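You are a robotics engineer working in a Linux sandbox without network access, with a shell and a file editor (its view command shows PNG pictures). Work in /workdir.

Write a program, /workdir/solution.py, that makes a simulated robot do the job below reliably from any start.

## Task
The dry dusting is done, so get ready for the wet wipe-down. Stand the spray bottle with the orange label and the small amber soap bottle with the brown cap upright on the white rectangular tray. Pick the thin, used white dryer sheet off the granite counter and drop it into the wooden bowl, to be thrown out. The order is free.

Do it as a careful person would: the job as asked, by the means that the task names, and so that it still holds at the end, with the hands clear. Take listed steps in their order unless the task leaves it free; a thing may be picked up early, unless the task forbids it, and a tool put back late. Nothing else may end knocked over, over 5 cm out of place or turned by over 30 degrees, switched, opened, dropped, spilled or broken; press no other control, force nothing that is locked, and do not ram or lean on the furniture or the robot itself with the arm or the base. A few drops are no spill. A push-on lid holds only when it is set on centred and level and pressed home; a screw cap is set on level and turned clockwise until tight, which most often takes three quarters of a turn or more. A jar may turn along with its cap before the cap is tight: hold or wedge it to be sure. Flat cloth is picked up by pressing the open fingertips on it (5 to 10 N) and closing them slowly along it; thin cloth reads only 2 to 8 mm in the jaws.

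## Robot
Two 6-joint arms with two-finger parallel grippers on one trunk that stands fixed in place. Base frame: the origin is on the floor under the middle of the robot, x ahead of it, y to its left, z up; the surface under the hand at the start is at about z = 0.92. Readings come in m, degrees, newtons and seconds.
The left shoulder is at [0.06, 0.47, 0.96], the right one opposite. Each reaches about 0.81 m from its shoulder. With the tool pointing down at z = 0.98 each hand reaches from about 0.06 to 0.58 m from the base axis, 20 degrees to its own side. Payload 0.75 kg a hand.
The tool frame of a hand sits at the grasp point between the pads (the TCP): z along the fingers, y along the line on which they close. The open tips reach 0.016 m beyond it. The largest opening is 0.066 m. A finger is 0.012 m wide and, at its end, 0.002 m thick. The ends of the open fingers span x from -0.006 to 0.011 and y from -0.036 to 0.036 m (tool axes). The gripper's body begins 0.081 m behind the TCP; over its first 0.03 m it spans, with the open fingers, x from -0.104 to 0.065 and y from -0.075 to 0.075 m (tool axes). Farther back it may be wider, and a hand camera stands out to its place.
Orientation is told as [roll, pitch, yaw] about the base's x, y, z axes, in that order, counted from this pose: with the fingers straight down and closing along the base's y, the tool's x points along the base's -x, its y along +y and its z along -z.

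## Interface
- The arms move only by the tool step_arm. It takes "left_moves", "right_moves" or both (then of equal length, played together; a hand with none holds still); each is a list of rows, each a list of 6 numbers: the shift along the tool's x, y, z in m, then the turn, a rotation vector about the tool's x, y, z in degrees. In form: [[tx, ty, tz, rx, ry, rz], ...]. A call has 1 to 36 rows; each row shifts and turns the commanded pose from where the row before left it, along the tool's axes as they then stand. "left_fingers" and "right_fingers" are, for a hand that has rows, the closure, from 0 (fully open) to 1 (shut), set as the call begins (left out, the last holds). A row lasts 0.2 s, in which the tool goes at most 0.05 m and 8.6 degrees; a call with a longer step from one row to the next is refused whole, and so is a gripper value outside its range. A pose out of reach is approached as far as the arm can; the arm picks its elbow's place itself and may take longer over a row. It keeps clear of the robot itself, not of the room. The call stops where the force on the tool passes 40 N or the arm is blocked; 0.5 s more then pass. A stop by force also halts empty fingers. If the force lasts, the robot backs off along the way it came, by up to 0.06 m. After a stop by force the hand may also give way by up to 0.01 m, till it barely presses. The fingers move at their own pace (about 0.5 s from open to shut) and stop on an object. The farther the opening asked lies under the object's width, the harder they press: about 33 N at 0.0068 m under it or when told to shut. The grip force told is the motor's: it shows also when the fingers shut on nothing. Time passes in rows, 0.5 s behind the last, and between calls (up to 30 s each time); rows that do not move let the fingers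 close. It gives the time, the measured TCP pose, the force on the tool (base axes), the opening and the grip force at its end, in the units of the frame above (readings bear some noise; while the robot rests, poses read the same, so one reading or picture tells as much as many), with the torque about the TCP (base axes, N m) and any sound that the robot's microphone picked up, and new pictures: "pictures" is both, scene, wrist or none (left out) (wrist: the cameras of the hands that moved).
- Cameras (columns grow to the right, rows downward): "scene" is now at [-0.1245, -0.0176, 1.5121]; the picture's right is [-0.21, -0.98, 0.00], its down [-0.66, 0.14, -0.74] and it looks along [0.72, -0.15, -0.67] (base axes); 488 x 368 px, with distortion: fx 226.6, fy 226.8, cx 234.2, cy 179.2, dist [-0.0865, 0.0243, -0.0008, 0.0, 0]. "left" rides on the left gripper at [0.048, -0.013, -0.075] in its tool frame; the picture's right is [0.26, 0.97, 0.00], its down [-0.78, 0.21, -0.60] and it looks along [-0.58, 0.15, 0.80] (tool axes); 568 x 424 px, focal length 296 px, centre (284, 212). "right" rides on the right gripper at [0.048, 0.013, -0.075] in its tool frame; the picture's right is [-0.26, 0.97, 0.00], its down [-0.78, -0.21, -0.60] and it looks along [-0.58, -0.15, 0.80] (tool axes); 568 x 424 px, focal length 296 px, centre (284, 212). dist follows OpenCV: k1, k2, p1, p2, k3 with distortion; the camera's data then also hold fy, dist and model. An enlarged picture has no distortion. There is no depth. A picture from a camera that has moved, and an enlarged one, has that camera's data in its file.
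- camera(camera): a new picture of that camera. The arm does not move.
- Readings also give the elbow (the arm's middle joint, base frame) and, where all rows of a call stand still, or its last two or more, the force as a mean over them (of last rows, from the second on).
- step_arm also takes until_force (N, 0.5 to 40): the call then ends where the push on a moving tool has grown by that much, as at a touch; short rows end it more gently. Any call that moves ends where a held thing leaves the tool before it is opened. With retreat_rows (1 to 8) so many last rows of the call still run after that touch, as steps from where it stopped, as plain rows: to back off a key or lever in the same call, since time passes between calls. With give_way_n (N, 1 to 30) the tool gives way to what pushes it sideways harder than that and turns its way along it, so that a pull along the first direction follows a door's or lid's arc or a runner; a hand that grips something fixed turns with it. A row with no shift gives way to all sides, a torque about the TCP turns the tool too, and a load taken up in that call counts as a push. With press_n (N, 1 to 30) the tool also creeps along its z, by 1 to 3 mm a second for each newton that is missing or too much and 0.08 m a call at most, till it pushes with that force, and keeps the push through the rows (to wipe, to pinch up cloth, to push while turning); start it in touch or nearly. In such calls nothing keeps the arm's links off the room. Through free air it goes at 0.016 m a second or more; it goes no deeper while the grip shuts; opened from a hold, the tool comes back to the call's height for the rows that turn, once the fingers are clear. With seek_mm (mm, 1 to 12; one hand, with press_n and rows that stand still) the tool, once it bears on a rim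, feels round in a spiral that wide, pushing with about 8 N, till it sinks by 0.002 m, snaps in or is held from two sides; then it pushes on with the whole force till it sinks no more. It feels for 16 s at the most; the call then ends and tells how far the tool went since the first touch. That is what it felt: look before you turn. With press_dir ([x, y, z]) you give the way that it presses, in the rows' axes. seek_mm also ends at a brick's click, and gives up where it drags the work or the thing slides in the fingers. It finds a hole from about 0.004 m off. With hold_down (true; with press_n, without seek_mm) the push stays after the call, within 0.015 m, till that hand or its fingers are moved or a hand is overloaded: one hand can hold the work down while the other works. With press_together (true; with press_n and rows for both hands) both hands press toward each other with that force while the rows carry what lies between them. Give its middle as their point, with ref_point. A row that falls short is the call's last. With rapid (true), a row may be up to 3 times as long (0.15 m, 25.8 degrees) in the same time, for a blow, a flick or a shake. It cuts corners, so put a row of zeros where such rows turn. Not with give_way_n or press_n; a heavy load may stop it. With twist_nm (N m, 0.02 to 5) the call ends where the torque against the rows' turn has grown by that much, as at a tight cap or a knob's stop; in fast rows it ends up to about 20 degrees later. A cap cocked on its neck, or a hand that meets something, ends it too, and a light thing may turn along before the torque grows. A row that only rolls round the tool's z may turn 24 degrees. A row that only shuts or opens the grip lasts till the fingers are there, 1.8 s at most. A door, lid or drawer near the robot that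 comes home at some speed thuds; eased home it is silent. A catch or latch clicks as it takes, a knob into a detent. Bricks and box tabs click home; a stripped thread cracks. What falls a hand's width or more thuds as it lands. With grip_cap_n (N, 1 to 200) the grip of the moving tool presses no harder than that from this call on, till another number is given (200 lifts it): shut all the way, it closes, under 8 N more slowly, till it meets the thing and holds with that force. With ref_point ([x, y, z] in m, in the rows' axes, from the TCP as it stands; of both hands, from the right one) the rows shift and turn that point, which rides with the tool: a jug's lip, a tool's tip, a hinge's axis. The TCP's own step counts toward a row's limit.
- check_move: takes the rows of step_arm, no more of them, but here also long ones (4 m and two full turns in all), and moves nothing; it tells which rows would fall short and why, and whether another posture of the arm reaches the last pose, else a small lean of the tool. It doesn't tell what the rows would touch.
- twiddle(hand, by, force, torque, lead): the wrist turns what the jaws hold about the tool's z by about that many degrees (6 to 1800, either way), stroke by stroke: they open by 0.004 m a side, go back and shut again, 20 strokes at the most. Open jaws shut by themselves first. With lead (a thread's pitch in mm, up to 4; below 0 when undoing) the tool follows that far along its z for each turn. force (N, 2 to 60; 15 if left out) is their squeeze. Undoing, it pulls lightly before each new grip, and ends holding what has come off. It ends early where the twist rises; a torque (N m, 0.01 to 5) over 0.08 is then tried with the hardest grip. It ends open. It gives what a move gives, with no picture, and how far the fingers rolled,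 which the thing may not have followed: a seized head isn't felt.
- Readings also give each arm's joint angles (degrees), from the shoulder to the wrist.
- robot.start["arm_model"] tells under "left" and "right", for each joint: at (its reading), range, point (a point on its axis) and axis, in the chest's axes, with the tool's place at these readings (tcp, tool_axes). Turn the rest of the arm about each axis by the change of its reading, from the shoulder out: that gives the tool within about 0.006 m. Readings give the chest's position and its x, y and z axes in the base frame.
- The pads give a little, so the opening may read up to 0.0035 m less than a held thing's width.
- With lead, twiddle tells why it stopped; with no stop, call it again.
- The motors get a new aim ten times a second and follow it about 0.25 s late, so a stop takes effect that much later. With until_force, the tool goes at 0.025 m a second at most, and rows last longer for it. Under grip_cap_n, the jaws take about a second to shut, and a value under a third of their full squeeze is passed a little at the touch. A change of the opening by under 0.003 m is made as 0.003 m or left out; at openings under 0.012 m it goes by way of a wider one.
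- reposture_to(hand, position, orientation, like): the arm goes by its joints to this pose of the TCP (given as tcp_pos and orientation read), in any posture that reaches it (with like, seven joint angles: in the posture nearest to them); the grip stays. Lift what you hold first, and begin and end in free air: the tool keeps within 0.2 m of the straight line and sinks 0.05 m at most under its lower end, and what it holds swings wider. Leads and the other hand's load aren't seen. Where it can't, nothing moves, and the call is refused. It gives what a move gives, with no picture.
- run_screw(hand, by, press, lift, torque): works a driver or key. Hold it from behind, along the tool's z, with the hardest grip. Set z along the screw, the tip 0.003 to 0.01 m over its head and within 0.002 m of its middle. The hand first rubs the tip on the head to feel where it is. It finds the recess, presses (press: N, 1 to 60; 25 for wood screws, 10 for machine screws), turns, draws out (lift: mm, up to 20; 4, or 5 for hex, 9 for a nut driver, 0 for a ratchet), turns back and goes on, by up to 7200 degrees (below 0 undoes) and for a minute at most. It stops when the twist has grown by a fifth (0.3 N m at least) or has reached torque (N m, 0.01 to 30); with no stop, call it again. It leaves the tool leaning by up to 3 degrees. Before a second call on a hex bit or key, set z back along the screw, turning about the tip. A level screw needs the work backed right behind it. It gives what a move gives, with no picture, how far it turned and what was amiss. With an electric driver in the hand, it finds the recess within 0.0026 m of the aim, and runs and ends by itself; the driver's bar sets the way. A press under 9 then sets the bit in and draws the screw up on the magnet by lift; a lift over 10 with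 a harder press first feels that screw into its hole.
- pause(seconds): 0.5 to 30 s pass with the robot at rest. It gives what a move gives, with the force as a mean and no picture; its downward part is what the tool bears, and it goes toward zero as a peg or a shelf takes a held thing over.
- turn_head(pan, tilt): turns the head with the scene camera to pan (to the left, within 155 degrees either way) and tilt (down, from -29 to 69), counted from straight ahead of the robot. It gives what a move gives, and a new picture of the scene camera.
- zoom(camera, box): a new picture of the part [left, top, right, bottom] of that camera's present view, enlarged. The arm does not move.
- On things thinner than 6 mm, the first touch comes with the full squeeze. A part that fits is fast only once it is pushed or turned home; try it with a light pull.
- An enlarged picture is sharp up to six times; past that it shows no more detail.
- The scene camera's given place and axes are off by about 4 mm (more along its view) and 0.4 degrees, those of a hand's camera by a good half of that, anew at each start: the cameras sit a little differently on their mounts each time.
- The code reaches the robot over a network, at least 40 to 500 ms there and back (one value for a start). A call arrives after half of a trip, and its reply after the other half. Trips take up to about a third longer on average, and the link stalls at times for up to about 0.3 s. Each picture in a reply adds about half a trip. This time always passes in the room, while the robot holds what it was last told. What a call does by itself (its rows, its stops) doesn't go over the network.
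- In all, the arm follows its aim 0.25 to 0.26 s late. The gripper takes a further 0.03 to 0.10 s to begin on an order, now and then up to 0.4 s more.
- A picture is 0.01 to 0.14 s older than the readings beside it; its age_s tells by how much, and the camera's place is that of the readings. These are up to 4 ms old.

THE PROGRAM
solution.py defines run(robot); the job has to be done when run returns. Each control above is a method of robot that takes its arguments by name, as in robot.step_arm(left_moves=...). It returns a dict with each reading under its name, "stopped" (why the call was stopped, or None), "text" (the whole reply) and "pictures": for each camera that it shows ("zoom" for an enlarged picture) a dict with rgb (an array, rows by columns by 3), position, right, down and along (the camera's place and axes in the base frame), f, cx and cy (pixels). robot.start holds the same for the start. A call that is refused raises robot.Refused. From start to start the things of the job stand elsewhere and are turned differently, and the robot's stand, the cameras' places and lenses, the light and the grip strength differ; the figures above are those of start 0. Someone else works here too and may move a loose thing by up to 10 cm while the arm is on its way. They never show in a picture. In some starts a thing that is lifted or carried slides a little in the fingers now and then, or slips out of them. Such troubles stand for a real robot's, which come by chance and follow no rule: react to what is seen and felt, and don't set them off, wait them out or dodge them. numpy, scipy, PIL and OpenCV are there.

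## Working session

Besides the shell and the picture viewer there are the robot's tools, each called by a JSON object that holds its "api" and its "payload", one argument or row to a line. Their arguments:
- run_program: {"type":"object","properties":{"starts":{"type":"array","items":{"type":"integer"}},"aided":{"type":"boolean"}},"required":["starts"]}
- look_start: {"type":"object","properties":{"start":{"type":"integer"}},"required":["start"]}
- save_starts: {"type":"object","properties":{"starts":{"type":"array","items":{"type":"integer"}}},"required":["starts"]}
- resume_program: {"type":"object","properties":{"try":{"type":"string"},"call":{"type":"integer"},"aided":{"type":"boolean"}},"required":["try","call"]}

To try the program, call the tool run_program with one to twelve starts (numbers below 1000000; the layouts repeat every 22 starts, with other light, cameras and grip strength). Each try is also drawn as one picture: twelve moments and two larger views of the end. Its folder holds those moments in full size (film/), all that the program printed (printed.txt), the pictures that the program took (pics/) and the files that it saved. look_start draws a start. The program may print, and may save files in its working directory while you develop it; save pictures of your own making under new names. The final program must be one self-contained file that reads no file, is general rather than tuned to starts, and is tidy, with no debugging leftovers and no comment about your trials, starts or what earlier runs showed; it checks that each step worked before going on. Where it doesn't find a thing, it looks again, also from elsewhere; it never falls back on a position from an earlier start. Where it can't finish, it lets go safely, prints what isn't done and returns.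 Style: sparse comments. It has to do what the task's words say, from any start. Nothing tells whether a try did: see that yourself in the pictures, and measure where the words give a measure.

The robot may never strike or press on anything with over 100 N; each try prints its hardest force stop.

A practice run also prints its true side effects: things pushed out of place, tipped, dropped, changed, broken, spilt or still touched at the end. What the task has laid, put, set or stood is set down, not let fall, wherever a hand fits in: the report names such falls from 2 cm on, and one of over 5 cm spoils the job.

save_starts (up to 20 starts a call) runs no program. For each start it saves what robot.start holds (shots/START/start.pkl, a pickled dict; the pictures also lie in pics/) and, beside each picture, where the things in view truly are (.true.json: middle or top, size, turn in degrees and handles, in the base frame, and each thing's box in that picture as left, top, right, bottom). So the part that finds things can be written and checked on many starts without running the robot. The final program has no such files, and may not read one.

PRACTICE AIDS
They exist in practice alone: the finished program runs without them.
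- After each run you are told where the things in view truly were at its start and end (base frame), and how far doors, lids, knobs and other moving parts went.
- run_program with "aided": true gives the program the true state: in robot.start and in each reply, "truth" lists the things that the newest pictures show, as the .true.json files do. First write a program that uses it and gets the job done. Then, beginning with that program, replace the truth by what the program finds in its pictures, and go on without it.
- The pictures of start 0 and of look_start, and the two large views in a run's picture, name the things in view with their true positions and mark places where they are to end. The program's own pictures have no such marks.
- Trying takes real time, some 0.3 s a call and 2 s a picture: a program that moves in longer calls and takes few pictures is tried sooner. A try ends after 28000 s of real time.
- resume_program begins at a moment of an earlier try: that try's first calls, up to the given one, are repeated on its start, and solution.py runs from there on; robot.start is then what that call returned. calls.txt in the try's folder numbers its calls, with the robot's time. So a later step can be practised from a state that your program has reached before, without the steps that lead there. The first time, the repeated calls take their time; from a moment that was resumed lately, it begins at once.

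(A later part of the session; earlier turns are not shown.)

```bash
cd /workdir; cat dev/p3_arm.py dev/p4_plan.py
```

```text
FINGER_BALLS = np.array([[0.003, 0.035, 0.012, 0.006], [0.001, 0.04, -0.004, 0.011], [-0.001, 0.047, -0.028, 0.018],
                         [-0.003, 0.055, -0.06, 0.026]])
HAND_BALLS = np.array([[-0.003, -0.05, -0.1, 0.03], [-0.003, 0, -0.1, 0.03], [-0.003, 0.05, -0.1, 0.03],
                       [0.048, 0, -0.08, 0.024], [-0.08, 0, -0.11, 0.032], [-0.04, 0, -0.13, 0.028],
                       [0, 0, -0.15, 0.04], [0, 0, -0.2, 0.045]])


class Arm:
    """Kinematics and motion of one arm, in true poses."""

    def __init__(self, link, side):
        self.link, self.side = link, side
        model = link.robot.start["arm_model"][side]
        point = np.array(model["point"])
        self.shoulder = point[1] + link.robot.start["chest position"]
        self.upper = np.linalg.norm(point[3] - point[1])
        self.fore = np.linalg.norm(point[5] - point[3])
        self.hand = np.linalg.norm(model["tcp"] - point[5])
        self.lowest = np.radians(model["range"][1][1] - model["at"][1]) + np.arcsin(
            (point[3] - point[1]) @ level(bearing(point[5] - point[1])) / self.upper)
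        self.offset, self.twist = np.zeros(3), np.eye(3)
        self.mount = self.grey = None
        self.outward = np.sign(self.shoulder[1])
        self.rest = Pose(self.shoulder + [0.19, -0.03 * self.outward, 0.3],
                         tool_axes(-0.9 * self.outward, np.radians(56)))

    def reading(self, name):
        return self.link.last[f"{self.side}_{name}"]

    @property
    def opening(self):
        return self.reading("grip_width")

    def read_pose(self):
        axes = Rotation.from_euler("xyz", self.reading("orientation"), degrees=True).as_matrix()
        return Pose(np.array(self.reading("tcp_pos")), axes @ FINGERS_DOWN)

    def pose(self):
        read = self.read_pose()
        return Pose(read.p + self.offset, read.R @ self.twist)

    def as_read(self, pose):
        return Pose(pose.p - self.offset, pose.R @ self.twist.T)

    def posture(self, poses):
        """Elbow, wrist and the room (degrees) left to the nearest joint limit or singularity."""
        poses = self.as_read(poses)
        fingers = poses.R[..., 2]
        wrist = poses.p - self.hand * fingers
        span = wrist - self.shoulder
        out, far = level(bearing(span)), np.linalg.norm(span, axis=-1)
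        cos_open = (self.upper ** 2 + far ** 2 - self.fore ** 2) / (2 * self.upper * far)
        opening = np.arccos(np.clip(cos_open, -1, 1))
        lean = np.arctan2(dot(span, out), span[..., 2]) - opening
        elbow = self.shoulder + self.upper * (np.sin(lean)[..., None] * out + np.cos(lean)[..., None] * UP)
        fore, across = unit(wrist - elbow), np.cross(UP, out)
        hinge = unit(np.cross(fore, fingers))
        bend = np.degrees(np.arccos(np.clip(dot(fore, fingers), -1, 1)))
        swivel = np.degrees(np.arccos(np.clip(dot(hinge, across), -1, 1)))
        roll = np.degrees(np.arccos(np.clip(dot(hinge, poses.R[..., 1]), -1, 1)))
        room = np.minimum.reduce([
            2 * (np.degrees(opening) - 7), np.degrees(self.lowest - lean) - 2, 72 - np.degrees(opening),
            bend - 10, 123 - bend, 115 - swivel, 168 - roll, 400 * (dot(span, out) - 0.07),
            100 - np.abs(np.degrees(bearing(span)))])
        return elbow, wrist, room

    def shape(self, poses, opening=WIDEST):
        """Balls that fill the fingers (the first eight), the hand and the arm, and the joints' room."""
        elbow, wrist, room = self.posture(poses)
        finger = FINGER_BALLS - [0, (WIDEST - opening) / 2, 0, 0]
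        hand = np.concatenate([finger, finger * [1, -1, 1, 1], HAND_BALLS])
        t = np.linspace(0.15, 1.0, 6)[:, None]
        centres = np.concatenate([poses.p[:, None] + hand[:, :3] @ poses.R.transpose(0, 2, 1),
                                  wrist[:, None] + t * (elbow - wrist)[:, None]], axis=1)
        radii = np.broadcast_to(np.r_[hand[:, 3], np.full(len(t), 0.04)], centres.shape[:2])
        return np.concatenate([centres, radii[..., None]], axis=-1), room

    def swing(self, a, b):
        """A path on which the wrist turns round the shoulder, so that it stays within reach."""
        ends = []
        for pose in (a, b):
            span = pose.p - self.hand * pose.R[:, 2] - self.shoulder
            back = turn(-UP * bearing(span))
            ends.append((bearing(span), back @ span, back @ pose.R))
        (yaw0, span0, axes0), (yaw1, span1, axes1) = ends
        t = np.linspace(0.0, 1.0, steps_between(a, b, 0.012, 2.5) + 1)[:, None]
        yaw = turn((yaw0 + t * (yaw1 - yaw0)) * UP)
        axes = yaw @ axes0 @ turn(t * rotvec(axes0.T @ axes1))
        wrist = self.shoulder + np.einsum("nij,nj->ni", yaw, span0 + t * (span1 - span0))
        return Pose(wrist + self.hand * axes[..., 2], axes)

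    def step(self, rows, fingers=None, **options):
        options[f"{self.side}_moves"] = np.asarray(rows, float).tolist()
        if fingers is not None:
            options[f"{self.side}_fingers"] = float(fingers)
        return self.link.call("step_arm", **options)["stopped"]

    def follow(self, path, speed=0.15, **options):
        """Runs along a path that begins where the hand is. Returns why it stopped early, if it did."""
        path = self.as_read(path)
        turns = rotvec(path.R[:-1].transpose(0, 2, 1) @ path.R[1:])
        lengths = np.maximum(np.linalg.norm(np.diff(path.p, axis=0), axis=1), 0.3 * np.linalg.norm(turns, axis=1))
        along = np.r_[0.0, np.cumsum(lengths + 1e-9)]
        t = np.linspace(0.0, 1.0, int(np.ceil(along[-1] / (0.2 * speed) * 1.25)) + 1)[1:]
        marks = np.interp(t - np.sin(2 * np.pi * t) / (8 * np.pi), along / along[-1], np.arange(len(along)))
        rows, last = [], path[0]
        for mark in marks:
            i = min(int(mark), len(turns) - 1)
            here = Pose(path.p[i] + (mark - i) * (path.p[i + 1] - path.p[i]), path.R[i] @ turn((mark - i) * turns[i]))
            rows.append(np.r_[last.R.T @ (here.p - last.p), np.degrees(rotvec(last.R.T @ here.R))])
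            last = here
        for first in range(0, len(rows), 36):
            stopped = self.step(rows[first:first + 36], **options)
            if stopped:
                return stopped
        return None

    def run(self, path, speed=0.15, **options):
        stopped = self.follow(path, speed, **options)
        if stopped:
            raise Trouble(f"the {self.side} arm was stopped: {stopped}")

    def slide(self, goal, speed=0.06, within=None):
        """Goes straight to a pose and, if asked, takes up what the soft joints fall short."""
        self.run(line(self.pose(), goal), speed)
        if within:
            self.settle(goal, within)

    def settle(self, goal, within):
        """Across the fingers the tolerance is halved. The other ways overshoot, so they get a part at a time."""
        for _ in range(5):
            now = self.pose()
            error, askew = (goal.p - now.p) @ goal.R, np.linalg.norm(rotvec(now.R.T @ goal.R)) > 0.05
            if np.linalg.norm(error * [1, 2, 1]) < within and not askew:
                break
            self.run(line(now, Pose(now.p + goal.R @ (error * [0.7, 1.0, 0.7]), goal.R if askew else now.R)), 0.05)

    def grip(self, closure, rows=3, **options):
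        self.step(np.zeros((rows, 6)), fingers=closure, **options)
        return self.opening


class Link:
    """The robot and its newest readings."""

    def __init__(self, robot):
        self.robot, self.last = robot, dict(robot.start)

    def call(self, control, **arguments):
        try:
            reply = getattr(self.robot, control)(**arguments)
        except self.robot.Refused as refusal:
            raise Trouble(f"{control} was refused: {refusal}") from refusal
        self.last.update(reply)
        return reply


class Space:
    """What the arm must not touch: the counter, the tray and balls."""

    def __init__(self, tray, ball_sets):
        self.tray = tray
        self.balls = np.concatenate([*ball_sets, [[0.0, 0.0, -9.0, 0.0]]])
        self.tree = cKDTree(self.balls[:, :3])

    def to_things(self, balls):
        distances, nearest = self.tree.query(balls[..., :3], k=3, distance_upper_bound=0.13)
        gaps = (distances - np.r_[self.balls[:, 3], 0.0][nearest]).min(axis=-1)
        return np.minimum(gaps - balls[..., 3], 0.06).min(axis=-1)

    def to_surfaces(self, balls):
        gaps = balls[..., 2] - COUNTER
        if self.tray is not None:
            out = np.concatenate([self.tray.beyond(balls), balls[..., 2:3] - Tray.TOP], axis=-1)
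            gaps = np.minimum(gaps, np.linalg.norm(np.maximum(out, 0), axis=-1) + np.minimum(out.max(axis=-1), 0))
        return (gaps - balls[..., 3]).min(axis=-1)

    def gap(self, balls):
        return np.minimum(self.to_things(balls), self.to_surfaces(balls))


def risk(room, gap):
    """What a pose costs for coming near joint limits and things; endless if it is not possible."""
    cost = ramp(room, 12.0, 0.0) ** 2 + 2 * ramp(gap, 0.04, 0.005) ** 2
    return np.where((room > 0) & (gap > 0.005), cost, np.inf)


def carried(poses, load):
    centres = poses.p[:, None] + load[:, :3] @ poses.R.transpose(0, 2, 1)
    return np.concatenate([centres, np.broadcast_to(load[:, 3:], centres.shape[:2] + (1,))], axis=-1)


def route(arm, start, goal, space, load=None, opening=WIDEST, tries=900):
    """A short clear path between two poses. Its ends may be as tight as they are."""
    def tightness(path):
        balls, room = arm.shape(path, opening)
        if load is None:
            return room, space.gap(balls)
        held = carried(path, load)
        return room, np.minimum.reduce([space.gap(balls), space.to_things(held), 1.6 * space.to_surfaces(held) + 0.015])

    (room0, room1), (gap0, gap1) = tightness(stack([start, goal]))

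    def cost(path):
        room, gap = tightness(path)
        steps = np.linalg.norm(np.diff(path.p, axis=0), axis=1)
        gone = np.r_[0.0, np.cumsum(steps)]
        need = np.minimum.reduce([np.full(len(gap), 0.018), gap0 - 0.004 + 0.1 * gone, gap1 - 0.004 + 0.1 * (gone[-1] - gone)])
        if (gap < need).any() or room.min() < min(room0, room1, 1.0) - 1.0:
            return np.inf
        rate = 1 + 6 * ramp(gap, 0.05, 0.015) ** 2 + ramp(room, 8.0, 0.0)
        if load is not None:
            rate += 15 * (path.p[:, 2] - min(start.p[2], goal.p[2]))
        return np.sum(steps * rate[1:]) + 0.002 * len(gap)

    def by_way_of(*vias):
        stops = [start, *vias, goal]
        return stack([arm.swing(a, b) for a, b in zip(stops, stops[1:])])

    def drawn_in(pose, inward, height):
        return pose.shifted(inward * level(bearing(arm.shoulder - pose.p)) + max(height - pose.p[2], 0.0) * UP)

    direct = by_way_of()
    paths = [direct, line(start, goal)]
    top, low = max(start.p[2], goal.p[2]), min(start.p[2], goal.p[2])
    for height in (low, top, top + 0.05, top + 0.1, top + 0.16):
        for inward in (0.0, 0.05, 0.1, 0.16):
            first, second = drawn_in(start, inward, height), drawn_in(goal, inward, height)
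            paths += [by_way_of(first), by_way_of(second), by_way_of(first, second)]
    middle = direct[len(direct.p) // 2]
    paths += [by_way_of(middle.shifted(by)) for by in grid(*[[-0.12, -0.06, 0.0, 0.06, 0.12]] * 2, [0.0])]
    costs = [cost(path) for path in paths]
    dice = np.random.default_rng(0)

    def anywhere_near(pose):
        point = pose.p + dice.uniform([-0.16, -0.16, 0.0], [0.16, 0.16, 0.22])
        plain = tool_axes(bearing(point - arm.shoulder), dice.uniform(0.5, 1.5))
        return Pose(point, plain if dice.random() < 0.3 else turn(UP * dice.normal(0, 0.3)) @ pose.R)

    for attempt in range(tries):
        if np.isfinite(min(costs)) and (attempt == 0 or attempt > 150):
            break
        paths.append(by_way_of(*[anywhere_near(pose) for pose in (start, middle, goal) if dice.random() < 0.7]))
        costs.append(cost(paths[-1]))
    if not np.isfinite(min(costs)):
        raise Trouble(f"no clear way for the {arm.side} arm")
    return paths[int(np.argmin(costs))]


CARRY_OVER = 0.03
LIFT_LYING = 0.06
LYING_DIPS = (20, 10, 0, 30, 45, 60, -10, -25, -40, -55)
OFF_LINE = np.radians(np.arange(-70, 71, 10))


@dataclass
class Transfer:
    """How one arm takes a bottle and where it stands it."""
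    cost: float
    arm: Arm
    bottle: Bottle
    grasp: Pose
    release: Pose

    @property
    def placed(self):
        return self.bottle.moved(self.grasp, self.release)

    @property
    def lifted(self):
        rise = max(self.placed.foot[2] - self.bottle.foot[2], 0.0) + CARRY_OVER
        return self.grasp.shifted((rise if self.bottle.upright else LIFT_LYING) * UP)

    def has_way(self, space):
        load = self.bottle.moved(self.grasp, TOOL).balls()
        try:
            route(self.arm, self.lifted, self.release.shifted(CARRY_OVER * UP), space, load, 0.05, tries=200)
        except Trouble:
            return False
        return True


def vantage(grasps, bottle):
    """Where the hand stops to look at a bottle before it goes in."""
    if not bottle.upright:
        return grasps.backed(0.09)
    ahead = np.cross(grasps.R[..., 1], UP)
    pitch = np.radians(52) - np.arcsin(-grasps.R[..., 2, 2])
    return Pose(grasps.p - 0.12 * ahead + 0.1 * UP, turn(pitch[..., None] * grasps.R[..., 1]) @ grasps.R)


def hands_round(arm, points, dip):
    """Poses at these points with headings on both sides of the arm's own, and how far each is off it."""
    headings = (bearing(points - arm.shoulder)[:, None] + OFF_LINE).ravel()
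    poses = Pose(np.repeat(points, len(OFF_LINE), axis=0), turn(headings[:, None] * UP) @ tool_axes(0.0, dip))
    return poses, np.abs(np.tile(OFF_LINE, len(points)))


def pose_risk(arm, stages, space, opening=WIDEST):
    """The fingertips may come close to the counter or the tray, the rest of the arm may not."""
    shapes = [arm.shape(poses, opening) for poses in stages]
    gaps = [np.minimum.reduce([space.to_things(balls), space.to_surfaces(balls[:, 8:]),
                               5 * space.to_surfaces(balls[:, :8]) + 0.01]) for balls, _ in shapes]
    return risk(np.min([room for _, room in shapes], axis=0), np.min(gaps, axis=0))


def best_grasp(arm, bottle, height, dip, roll, space):
    """The cheapest grasp with the fingers leaning by an angle toward the bottle's foot."""
    kind, point = bottle.kind, bottle.at(height)
    if bottle.upright:
        grasps, off_line = hands_round(arm, point[None], dip)
        lift = max(Tray.TOP + CARRY_OVER - bottle.foot[2], CARRY_OVER)
    else:
        ahead = turn(OFF_LINE[:, None] / 2 * bottle.axis) @ unit(bottle.axis * bottle.axis[2] - UP)
        frames = np.stack([ahead, np.cross(bottle.axis, ahead), np.broadcast_to(bottle.axis, ahead.shape)], axis=-1)
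        grasps = Pose(point - 0.002 * ahead, frames @ tool_axes(0.0, dip) @ turn(roll * UP))
        off_line, lift = OFF_LINE, LIFT_LYING
    way_in = [grasps, grasps.backed(0.03), grasps.backed(0.06), vantage(grasps, bottle)]
    costs = pose_risk(arm, way_in + [grasps.shifted(lift * UP)], space) + 0.25 * off_line ** 2
    shut = arm.shape(grasps, 2 * kind.radius(height))[0]
    gap = Space(None, [bottle.balls()]).to_things(shut[:, 8:])
    if kind.has_nozzle:
        head = Space(None, [bottle.balls()[-9:]])
        gap = np.min([gap, head.to_things(shut)] + [head.to_things(arm.shape(poses)[0]) for poses in way_in], axis=0)
    costs = costs + np.where(gap > -0.004, 2 * ramp(gap, 0.014, 0.0) ** 2, np.inf)
    best = int(np.argmin(costs))
    return costs[best], grasps[best]


def best_release(arm, held, spots, space, way=UP):
    """The cheapest way to set a bottle, given in the tool's axes, on one of the spots (rows of x, y, z, cost)."""
    turns = turn(np.radians(np.arange(0, 360, 8))[:, None] * way) @ onto(held.axis, way)
    spots, axes = np.repeat(spots, len(turns), axis=0), np.tile(turns, (len(spots), 1, 1))
    releases = Pose(spots[:, :3] - axes @ held.foot, axes)
    within = arm.posture(releases)[2] > 0
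    if not within.any():
        return np.inf, None
    releases, spots = releases[within], spots[within]
    stages = [releases, releases.shifted(CARRY_OVER * UP), releases.backed(0.05), releases.backed(0.1)]
    beside = space.to_things(carried(releases, held.balls()))
    off_line = 1 - np.cos(bearing(releases.R[..., 2]) - bearing(releases.p - arm.shoulder))
    costs = pose_risk(arm, stages, space) + risk(90.0, beside) + 0.55 * off_line + spots[:, 3]
    best = int(np.argmin(costs))
    return costs[best], releases[best]


def grasps_of(arms, bottle, space):
    """For each arm and each way to hold the bottle, the cost and the pose of the best grasp, if there is one."""
    kind, options = bottle.kind, []
    holds = grid(kind.grips[:1], kind.dips, [0]) if bottle.upright else grid(kind.grips, LYING_DIPS, [0, 180])
    for arm in arms:
        for hold in holds:
            cost, grasp = best_grasp(arm, bottle, hold[0], *np.radians(hold[1:]), space)
            if np.isfinite(cost):
                options.append((cost + np.abs(hold - holds[0]) @ [20.0, 0.01, 0.005], arm, grasp))
    return options


def plan_transfer(arms, bottle, spots, space, way=UP, options=None):
    plans = []
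    for cost, arm, grasp in options or grasps_of(arms, bottle, space):
        more, release = best_release(arm, bottle.moved(grasp, TOOL), spots, space, way)
        if np.isfinite(more):
            swung = 0.0 if bottle.upright else np.linalg.norm(rotvec(grasp.R.T @ release.R))
            cost += more + 0.5 * np.linalg.norm(release.p - grasp.p) + 0.3 * swung
            plans.append(Transfer(cost, arm, bottle, grasp, release))
    plans.sort(key=lambda plan: plan.cost)
    return first(plan for plan in plans[:6] if bottle.upright or plan.has_way(space))


def first(results):
    return next((result for result in results if result is not None), None)


def cheapest(plans):
    return min((p for p in plans if p is not None and np.isfinite(p.cost)), key=lambda p: p.cost, default=None)


def tray_spots(tray, alongs=np.linspace(-0.072, 0.072, 9)):
    return np.array([[*tray.spot(along, across), 10 * abs(across) + 12 * max(abs(along) - 0.055, 0)]
                     for along, across in grid(alongs, [-0.024, -0.012, 0.0, 0.012, 0.024])])


def counter_spots(near, tray, sheet):
    """Free places on the counter, the cheaper the nearer they are to a point."""
    spots = grid(np.arange(0.36, 0.6, 0.04), np.arange(-0.44, 0.45, 0.04), [COUNTER])
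    spots = spots[tray.margin(spots) < -0.06]
    if sheet is not None:
        spots = spots[cKDTree(sheet.points).query(spots)[0] > 0.045]
    return np.c_[spots, 8 * apart(spots, near)]


SHEET_BALLS = np.c_[0.07 * level(np.linspace(-np.pi, np.pi, 10, endpoint=False)) + 0.016 * UP, np.full(10, 0.03)]


@dataclass
class Pinch:
    """Where one arm sets its open fingertips on the sheet."""
    cost: float
    arm: Arm
    pose: Pose


def plan_pinch(arms, sheet, bowl, space):
    """A pinch near the sheet's middle and, where the arm can, along its length, which gathers it most."""
    flat = sheet.points[~sheet.in_bowl | (apart(sheet.points, bowl.middle) < 0.05)]
    if not len(flat):
        return None
    tree, middle, plans = cKDTree(flat[:, :2]), sheet.middle, []
    spots = middle + grid(*[np.arange(-0.084, 0.085, 0.012)] * 2, [0.017])
    spots = spots[tree.query(spots[:, :2])[0] < 0.004]
    tips = np.array([[0.005, y, 0.017] for y in (-0.04, -0.02, 0.02, 0.04)])
    for arm in arms:
        if not len(spots) or into_bowl(arm, bowl, space) is None:
            continue
        for dip in np.radians([88, 78, 68, 58, 48]):
            poses, off_line = hands_round(arm, spots, dip)
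            off_sheet = tree.query((poses.p[:, None] + tips @ poses.R.transpose(0, 2, 1))[..., :2])[0].max(axis=1)
            balls, room = arm.shape(poses)
            room = np.minimum(room, arm.posture(poses.backed(0.07))[2])
            gap = np.minimum(space.to_things(balls), space.to_surfaces(balls[:, 8:]))
            costs = (risk(room - 3, gap) + 60 * off_sheet + 25 * apart(poses.p, middle) + 0.1 * off_line ** 2
                     + 1.2 * (np.pi / 2 - dip) ** 2 - 0.4 * (poses.R[..., 1] @ sheet.lengthwise) ** 2)
            plans.append(Pinch(costs.min(), arm, poses[int(np.argmin(costs))]))
    return cheapest(plans)


def into_bowl(arm, bowl, space):
    """A pose high over the bowl's middle and one as deep in it as the hand fits, or None."""
    plans = []
    for dip, depth in grid(np.radians([88, 78, 68, 58, 48, 38]), [0.018, 0.01, 0.0, -0.015, -0.03]):
        lows, off_line = hands_round(arm, bowl.middle[None] - depth * UP, dip)
        highs = lows.shifted((0.11 + depth) * UP)
        costs = pose_risk(arm, [lows, highs], space, 0.04) + 0.2 * off_line ** 2 + 0.5 * (np.pi / 2 - dip) ** 2 - 50 * depth
        best = int(np.argmin(costs))
        plans.append((costs[best], highs[best], lows[best]))
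    cost, high, low = min(plans, key=lambda plan: plan[0])
    return (high, low) if np.isfinite(cost) else None
```

```bash
cd /workdir; cat dev/p5_job.py
```

```text
class Eyes:
    """Takes pictures and places them in the common frame."""

    def __init__(self, link, arms):
        self.link, self.arms = link, arms
        self.granite = self.grey = self.frame = self.scene_pose = None

    def aim(self):
        pan = self.link.last["head pan, tilt"][0] / 2
        self.frame = self.link.call("turn_head", pan=pan, tilt=41)["pictures"]["scene"]

    def placed(self, view):
        if self.scene_pose is not None:
            view.eye, view.axes = self.scene_pose
        return view

    def enlarged(self, left, top, width):
        height, full = self.frame["rgb"].shape[:2]
        size = np.array([width, width * height / full])
        corner = np.clip([left, top], 0, [full, height] - size)
        box = [int(n) for n in (*corner, *(corner + size))]
        return self.link.call("zoom", camera="scene", box=box)["pictures"]["zoom"]

    def panorama(self):
        height, full = self.frame["rgb"].shape[:2]
        width = 0.37 * full
        tops = self.frame["cy"] - np.array([0.95, 0.05]) * width * height / full
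        return self.placed(View.stitched([self.enlarged(left, top, width)
                                          for top in tops for left in np.linspace(0, full - width, 3)]))

    def close_up(self, point, size=0.42):
        """The scene camera's view of the surroundings of a point, with the arms marked as hiding."""
        wide = self.placed(View(self.frame))
        local = (point - wide.eye) @ wide.axes
        pixel = cv2.projectPoints(local[None], np.zeros(3), np.zeros(3),
                                  np.array([[wide.f, 0, wide.centre[0]], [0, wide.f, wide.centre[1]], [0, 0, 1]]),
                                  np.array(self.frame.get("dist", np.zeros(5)), float))[0].ravel()
        width = min(wide.f * size / local[2], 0.6 * wide.rgb.shape[1])
        view = self.placed(View(self.enlarged(pixel[0] - width / 2, pixel[1] - 0.377 * width, width)))
        classify(view, self.grey)
        for arm in self.arms:
            view.cover_balls(arm.shape(stack([arm.pose()]), arm.opening)[0][0])
        return view

    def raw_hand_view(self, arm):
        view = View(self.link.call("camera", camera=arm.side)["pictures"][arm.side])
        read = arm.read_pose()
        if arm.mount is None:
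            arm.mount = mount_error(view, read)
        view.eye = view.eye + read.R @ arm.mount
        cover_fingers(view, read, arm.opening)
        return view

    def hand_view(self, arm, view=None):
        """A hand camera's view. Where it shows enough granite, the arm learns its true pose from it."""
        view = view or self.raw_hand_view(arm)
        read = arm.read_pose()
        flecks = self.granite.match(view)
        if flecks is not None:
            fix = self.granite.align([(view, read.p, flecks)])[1]
            if np.linalg.norm(fix[:3]) < 0.04 and np.linalg.norm(fix[3:]) < 0.22:
                arm.offset, arm.twist = fix[:3], read.R.T @ turn(fix[3:]) @ read.R
                arm.grey = granite_colour(view, flecks[0])
        view.move(read.p, arm.offset, read.R @ arm.twist @ read.R.T)
        classify(view, view.rgb.mean(axis=(0, 1)) if arm.grey is None else arm.grey)
        return view

    def survey(self):
        """Views of the whole counter from the head and from both resting hands."""
        scene, hands = self.panorama(), [self.raw_hand_view(arm) for arm in self.arms]
        self.granite = Granite(scene)
        if self.scene_pose is None:
            matches = [(view, arm.read_pose().p, self.granite.match(view)) for arm, view in zip(self.arms, hands)]
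            fix = self.granite.align([m for m in matches if m[2] is not None], scene_too=True)[0]
            scene.move(scene.eye, fix[:3], turn(fix[3:]))
            self.scene_pose, self.granite = (scene.eye, scene.axes), Granite(scene)
        flecks = self.granite.points
        self.grey = granite_colour(scene, flecks[np.linalg.norm(flecks[:, :2] - [0.55, 0.0], axis=1) < 0.35])
        classify(scene, self.grey)
        return [scene] + [self.hand_view(arm, view) for arm, view in zip(self.arms, hands)]


def find_bottles(views, tray, lying_too=True):
    """The bottles that are seen well enough, each then marked in the views as hiding what is behind it."""
    bottles = {}
    for kind in (SPRAY, SOAP):
        found = [find_bottle(views, kind, tray)]
        if lying_too and (found[0] is None or found[0].score < 0.7):
            found.append(find_bottle(views, kind, tray, lying=True))
        bottle = max((b for b in found if b is not None), key=lambda b: b.score + 0.1 * b.upright, default=None)
        if bottle is not None and bottle.score > 0.45:
            bottles[kind] = replace(bottle, nozzle=nozzle_way(views, bottle)) if kind.has_nozzle else bottle
            for view in views:
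                view.cover_balls(bottles[kind].balls())
    return bottles


class Job:
    MOST_TRIES = 5

    def __init__(self, robot):
        self.link = Link(robot)
        self.arms = [Arm(self.link, side) for side in ("left", "right")]
        self.eyes = Eyes(self.link, self.arms)
        self.tray = self.bowl = self.sheet = None
        self.bottles, self.clutter = {}, np.zeros((0, 4))
        self.held = None
        self.tries = {SPRAY: 0, SOAP: 0, Sheet: 0}

    def space(self, without=None, bottles=None):
        bottles = self.bottles.values() if bottles is None else bottles
        balls = [b.balls() for b in bottles if b.kind is not without] + [self.clutter]
        return Space(self.tray, balls + ([] if self.bowl is None else [self.bowl.balls()]))

    def go(self, arm, goal):
        arm.run(route(arm, arm.pose(), goal, self.space()), 0.18)

    def look(self, thorough=False):
        """Finds everything anew, from other places too if anything is in doubt."""
        views = self.eyes.survey()
        self.read_views(views)
        sure = [b for b in self.bottles.values() if b.upright and b.score > 0.55]
        if thorough or len(sure) < 2 or not (self.tray and self.bowl and self.sheet):
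            self.read_views(views + self.views_from_elsewhere())

    def read_views(self, views):
        views = [copy(view) for view in views]
        bare = [copy(view) for view in views]
        find_bottles(bare, None, lying_too=False)
        self.tray = find_tray(bare) or first(find_tray([view]) for view in bare)
        self.bottles = find_bottles(views, self.tray)
        self.bowl = first(find_bowl(view) for view in views)
        if self.tray is not None:
            for view in views:
                view.cover_hull(self.tray.outline())
        leads = range(len(views) if len(views) > 3 else 1)
        self.sheet = first(find_sheet(views[i:] + views[:i], self.bowl) for i in leads)
        if self.sheet is not None:
            views[0].cover_hull(self.sheet.points)
        if self.bowl is not None:
            views[0].cover_hull(np.concatenate([self.bowl.ring(0.1), self.bowl.ring(0.07, 0.052)]))
        self.clutter = find_clutter(views)

    def views_from_elsewhere(self):
        views = []
        for arm in self.arms:
            for ahead, inward, heading, dip in ((0.2, 0.08, 0.9, 40), (0.24, 0.2, 0.7, 76), (0.33, 0.03, 1.3, 60)):
                place = arm.shoulder + [ahead, -inward * arm.outward, 0.29]
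                try:
                    self.go(arm, Pose(place, tool_axes(-heading * arm.outward, np.radians(dip))))
                    views.append(self.eyes.hand_view(arm))
                except Trouble as trouble:
                    print(trouble)
            self.withdraw(arm)
        return views

    def sight(self, arm, point, without=None, size=0.42):
        views = [self.eyes.close_up(point, size), self.eyes.hand_view(arm)]
        for view in views:
            for bottle in self.bottles.values():
                if bottle.kind is not without:
                    view.cover_balls(bottle.balls())
        return views

    def stands_on_tray(self, bottle):
        return (bottle.upright and bottle.foot[2] > COUNTER + 0.02
                and self.tray.margin(bottle.foot) > bottle.kind.radius(0) + 0.006)

    def is_placed(self, kind):
        return kind in self.bottles and self.tray is not None and self.stands_on_tray(self.bottles[kind])

    def sheet_in_bowl(self):
        return self.sheet is not None and self.sheet.in_bowl.mean() > 0.85

    def undone(self):
        return ([f"the {kind.name} is not seen standing on the tray" for kind in (SPRAY, SOAP) if not self.is_placed(kind)]
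                + ([] if self.sheet_in_bowl() else ["the dryer sheet is not seen in the bowl"]))

    # The bottles

    def choose_transfer(self):
        """The next bottle to move, chosen so that the other can follow."""
        if self.tray is None:
            return None
        waiting = [b for b in self.bottles.values() if not self.is_placed(b.kind) and self.tries[b.kind] < self.MOST_TRIES]
        plans = []
        for bottle in waiting:
            space, other = self.space(bottle.kind), first(b for b in self.bottles.values() if b is not bottle)
            if other is not None and other not in waiting:
                plans.append(plan_transfer(self.arms, bottle, tray_spots(self.tray), space))
                continue
            for ends in np.outer([-1, 1], [0.055, 0.068]):
                plan = plan_transfer(self.arms, bottle, tray_spots(self.tray, ends), space)
                if plan is not None and other is not None:
                    then = plan_transfer(self.arms, other, tray_spots(self.tray, -ends), self.space(bottles=[plan.placed]))
                    plan.cost += 20.0 if then is None else then.cost
                plans.append(plan)
        return cheapest(plans) or cheapest(self.plan_relay(bottle) for bottle in waiting)

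    def plan_relay(self, bottle):
        """A way to move a bottle to a place on the counter from which it can go on to the tray.
        One that lies and cannot be stood up from where it is gets laid down again, turned."""
        kind, space = bottle.kind, self.space(bottle.kind)
        options = grasps_of(self.arms, bottle, space)
        spots = counter_spots((bottle.foot + self.tray.middle) / 2, self.tray, self.sheet)
        spots = spots[np.argsort(spots[:, 3])][:30]
        targets = [(spot, UP) for spot in spots]
        if not bottle.upright:
            targets += [(spot + np.r_[kind.radius(0) * UP - kind.height / 2 * way, 0.0], way)
                        for spot in spots for way in level(np.radians([0, 45, -45, 90, -90]))]
        for spot, way in targets if options else ():
            plan = plan_transfer(self.arms, bottle, spot[None], space, way, options)
            if plan is not None and plan_transfer(self.arms, plan.placed, tray_spots(self.tray), space) is not None:
                return plan
        return None

    def confirm(self, arm, bottle):
        """The bottle, measured anew from close by; it must still be where it was."""
        kind = bottle.kind
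        views = self.sight(arm, bottle.at(0.1), kind)
        seen = find_bottle(views, kind, self.tray, bottle.at(kind.height / 2), lying=not bottle.upright)
        if seen is None or seen.score < 0.4:
            raise Trouble(f"the {kind.name} is no longer seen at its place")
        seen = self.bottles[kind] = replace(seen, nozzle=bottle.nozzle)
        if np.linalg.norm(seen.at(kind.grips[0]) - bottle.at(kind.grips[0])) > 0.018 or dot(seen.axis, bottle.axis) < 0.96:
            raise Trouble(f"the {kind.name} is not where it was")
        return seen

    def take(self, plan):
        arm, bottle, grasp, kind = plan.arm, plan.bottle, plan.grasp, plan.bottle.kind
        height = dot(grasp.p - bottle.foot, bottle.axis)
        self.go(arm, vantage(grasp, bottle))
        for distance in (0.055, 0.0, 0.0):
            seen = self.confirm(arm, bottle)
            swing = onto(bottle.axis, seen.axis)
            bottle, grasp = seen, Pose(seen.at(height) + swing @ (grasp.p - bottle.at(height)), swing @ grasp.R)
            if np.linalg.norm(grasp.backed(distance).p - arm.pose().p) > 0.02:
                arm.slide(grasp.backed(distance), 0.07 if distance else 0.04)
            arm.settle(grasp.backed(distance), 0.0045 + 0.04 * distance)
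        width = arm.grip(1.0, rows=5, grip_cap_n=40)
        if abs(width + 0.002 - 2 * kind.radius(height)) > 0.008:
            raise Trouble(f"the fingers shut to {width:.3f} m, which is not the {kind.name}")
        self.held = bottle.moved(arm.pose(), TOOL)

    def check_hold(self, arm):
        """Measures how the bottle now sits in the fingers, and returns it."""
        kind, bottle = self.held.kind, self.held.moved(TOOL, arm.pose())
        seen = fit_held(self.sight(arm, bottle.at(0.08), kind), bottle, arm.pose())
        if arm.opening < 0.012:
            raise Trouble(f"the {kind.name} has slipped out of the fingers")
        if seen.score > 0.35:
            bottle, self.held = seen, seen.moved(arm.pose(), TOOL)
        self.bottles[kind] = bottle
        return bottle

    def tray_has_changed(self):
        """Looks whether the tray and the other bottle are still where they were."""
        view, before = self.eyes.close_up(self.tray.middle + 0.04 * UP, 0.65), self.tray
        view.cover_balls(self.bottles[self.held.kind].balls())
        changed = False
        for bottle in [b for b in self.bottles.values() if b.kind is not self.held.kind]:
            seen = find_bottle([view], bottle.kind, self.tray, bottle.foot) if bottle.upright else None
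            there = likeness([view], bottle.kind, bottle.foot[None], bottle.axis[None], 0.005)[0]
            if seen is not None and seen.score > max(0.6, there + 0.3) and apart(seen.foot, bottle.foot) > 0.015:
                self.bottles[bottle.kind], changed = replace(seen, nozzle=bottle.nozzle), True
            view.cover_balls(self.bottles[bottle.kind].balls())
        self.tray = find_tray([view], before)
        return changed or self.tray is not before

    def goal_on(self, arm, spots):
        """Where the held bottle can best be stood, and the hand's axes there."""
        cost, release = best_release(arm, self.held, spots, self.space(self.held.kind))
        if not np.isfinite(cost):
            raise Trouble(f"no free place for the {self.held.kind.name}")
        return self.held.moved(TOOL, release), release.R

    def over(self, goal, axes, height):
        """The hand's pose that has the bottle, as it is now held, at a height over its goal."""
        axes = onto(axes @ self.held.axis, goal.axis) @ axes
        return Pose(goal.foot + height * UP - axes @ self.held.foot, axes)

    def carry(self, arm, goal, axes):
        end = self.over(goal, axes, CARRY_OVER)
        arm.run(route(arm, arm.pose(), end, self.space(goal.kind), self.held.balls(), arm.opening), 0.1)
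        self.check_hold(arm)

    def lower(self, arm, gap):
        """Goes down until the arm is held back by what it sets down, then eases off."""
        asked = 0.0
        for step in (max(gap, 0.0) + 0.002, *[0.005] * 6):
            before = arm.pose().p[2]
            arm.slide(arm.pose().shifted(-step * UP), 0.025)
            asked += step
            if asked > gap + 0.005 and before - arm.pose().p[2] < 0.3 * step:
                break
        arm.slide(arm.pose().shifted(0.005 * UP))

    def set_down(self, arm, goal, axes):
        for attempt in range(3):
            if attempt:
                arm.slide(arm.pose().shifted(CARRY_OVER * UP), within=0.012)
                self.check_hold(arm)
            arm.slide(self.over(goal, axes, 0.018), 0.04, within=0.01)
            self.lower(arm, self.held.moved(TOOL, arm.pose()).foot[2] - goal.foot[2])
            bottle = self.check_hold(arm)
            if bottle.foot[2] - goal.foot[2] < 0.009 and dot(bottle.axis, goal.axis) > np.cos(np.radians(9)):
                break
        self.held = None
        self.bottles[goal.kind] = replace(bottle, axis=goal.axis)
        arm.grip(0.0)
        arm.slide(arm.pose().backed(0.1))

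    def transfer(self, plan):
        arm, kind, goal, axes = plan.arm, plan.bottle.kind, plan.placed, plan.release.R
        print(f"the {arm.side} hand takes the {kind.name}")
        self.tries[kind] += 1
        self.take(plan)
        arm.slide(arm.pose().shifted(plan.lifted.p - plan.grasp.p), within=0.012)
        self.check_hold(arm)
        for leg in range(4):
            from_middle = goal.foot - self.tray.middle
            if self.stands_on_tray(goal) and self.tray_has_changed():
                spots = tray_spots(self.tray)
                spots[:, 3] += 20 * apart(spots, self.tray.middle + from_middle)
                goal, axes = self.goal_on(arm, spots)
            elif leg:
                break
            self.carry(arm, goal, axes)
        self.set_down(arm, goal, axes)

    def put_aside(self, arm):
        """Stands a bottle that is still held on the nearest free place, or else lowers it where it is."""
        bottle = self.held.moved(TOOL, arm.pose())
        try:
            goal, axes = self.goal_on(arm, counter_spots(bottle.foot, self.tray, self.sheet))
            self.carry(arm, goal, axes)
            self.set_down(arm, goal, axes)
        except Trouble:
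            if self.held is not None and arm.opening > 0.012:
                self.lower(arm, Space(self.tray, []).to_surfaces(self.held.moved(TOOL, arm.pose()).balls()) + 0.008)

    # The sheet

    def choose_pinch(self):
        if self.sheet is None or self.bowl is None or self.sheet_in_bowl() or self.tries[Sheet] >= self.MOST_TRIES:
            return None
        return plan_pinch(self.arms, self.sheet, self.bowl, self.space())

    def confirm_sheet(self, arm):
        scene, _ = self.sight(arm, self.sheet.middle)
        pale, in_sight = scene.seen("pale", self.sheet.points)
        if in_sight.mean() > 0.15 and np.mean(pale[in_sight] > 0.4) < 0.85:
            raise Trouble("the dryer sheet is not where it was")

    def check_pinch(self, arm, view):
        pose = arm.pose()
        at_tips = pose.p + grid([0.012, 0.018], np.linspace(-0.015, 0.015, 7), [0.016, 0.022]) @ pose.R.T
        if arm.opening < 0.001 and view.sample(view.maps["white"], at_tips).mean() < 0.5:
            raise Trouble("the dryer sheet is not in the fingers")

    def discard_sheet(self, plan):
        arm, pinch = plan.arm, plan.pose
        print(f"the {arm.side} hand takes the dryer sheet")
        self.tries[Sheet] += 1
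        self.go(arm, pinch.backed(0.07).shifted(0.02 * UP))
        self.confirm_sheet(arm)
        arm.slide(pinch.shifted(0.015 * UP), 0.05, within=0.01)
        pressing = {"press_n": 7, "press_dir": (-UP @ arm.pose().R).tolist()}
        arm.step(np.zeros((10, 6)), **pressing)
        arm.grip(1.0, rows=12, grip_cap_n=7, **pressing)
        arm.grip(1.0, rows=2, grip_cap_n=200)
        now = arm.pose()
        arm.run(arm.swing(now, now.shifted(0.14 * UP + 0.04 * level(bearing(arm.shoulder - now.p)))), 0.08)
        self.check_pinch(arm, self.eyes.hand_view(arm))
        for _ in range(4):
            poses = into_bowl(arm, self.bowl, self.space())
            if poses is None:
                raise Trouble("the bowl is out of reach")
            high, low = poses
            arm.run(route(arm, arm.pose(), high, self.space(), SHEET_BALLS, arm.opening), 0.1)
            scene, hand = self.sight(arm, self.bowl.middle + 0.03 * UP, size=0.55)
            self.check_pinch(arm, hand)
            before, self.bowl = self.bowl, find_bowl(scene, self.bowl.middle) or self.bowl
            if apart(before.middle, self.bowl.middle) < 0.012:
                break
        arm.slide(low.shifted(0.04 * UP), 0.06, within=0.008)
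        arm.slide(low, 0.04)
        arm.grip(0.4)
        arm.slide(high, 0.06)

    # The whole job

    def raise_to_rest(self, arm):
        now = arm.pose()
        out = (now.p - arm.shoulder) * [1, 1, 0]
        raised = now.shifted(max(1.16 - now.p[2], 0.0) * UP)
        drawn_in = raised.shifted(0.045 * UP - unit(out) * max(np.linalg.norm(out) - 0.32, 0.0))
        arm.follow(stack([line(now, raised), line(raised, drawn_in), arm.swing(drawn_in, arm.rest)]), 0.18)

    def withdraw(self, arm):
        """Lets go safely and takes the hand back to where it is clear of everything."""
        try:
            if self.held is not None and arm.opening > 0.012:
                self.put_aside(arm)
            self.held = None
            if arm.opening < WIDEST - 0.004:
                arm.grip(0.0)
            if any(np.linalg.norm(b.balls()[:, :3] - arm.pose().p, axis=1).min() < 0.05 for b in self.bottles.values()):
                arm.slide(arm.pose().backed(0.09))
            if np.linalg.norm(arm.pose().p - arm.rest.p) > 0.04:
                self.go(arm, arm.rest)
        except Trouble as trouble:
            print(trouble)
            self.held = None
            arm.grip(0.0)
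            self.raise_to_rest(arm)

    def work(self):
        """Tries the next step, if there is one that can be planned."""
        plan = self.choose_transfer() or self.choose_pinch()
        if plan is None:
            return False
        try:
            (self.transfer if isinstance(plan, Transfer) else self.discard_sheet)(plan)
        except Trouble as trouble:
            print(trouble)
        self.withdraw(plan.arm)
        return True

    def run(self):
        for arm in self.arms:
            self.raise_to_rest(arm)
        self.eyes.aim()
        idle = 0
        while idle < 2:
            self.look(thorough=idle > 0)
            if not self.undone():
                print("done: both bottles stand on the tray and the dryer sheet is in the bowl")
                return
            idle = 0 if self.work() else idle + 1
        print("not done:", "; ".join(self.undone()))


def run(robot):
    Job(robot).run()
```

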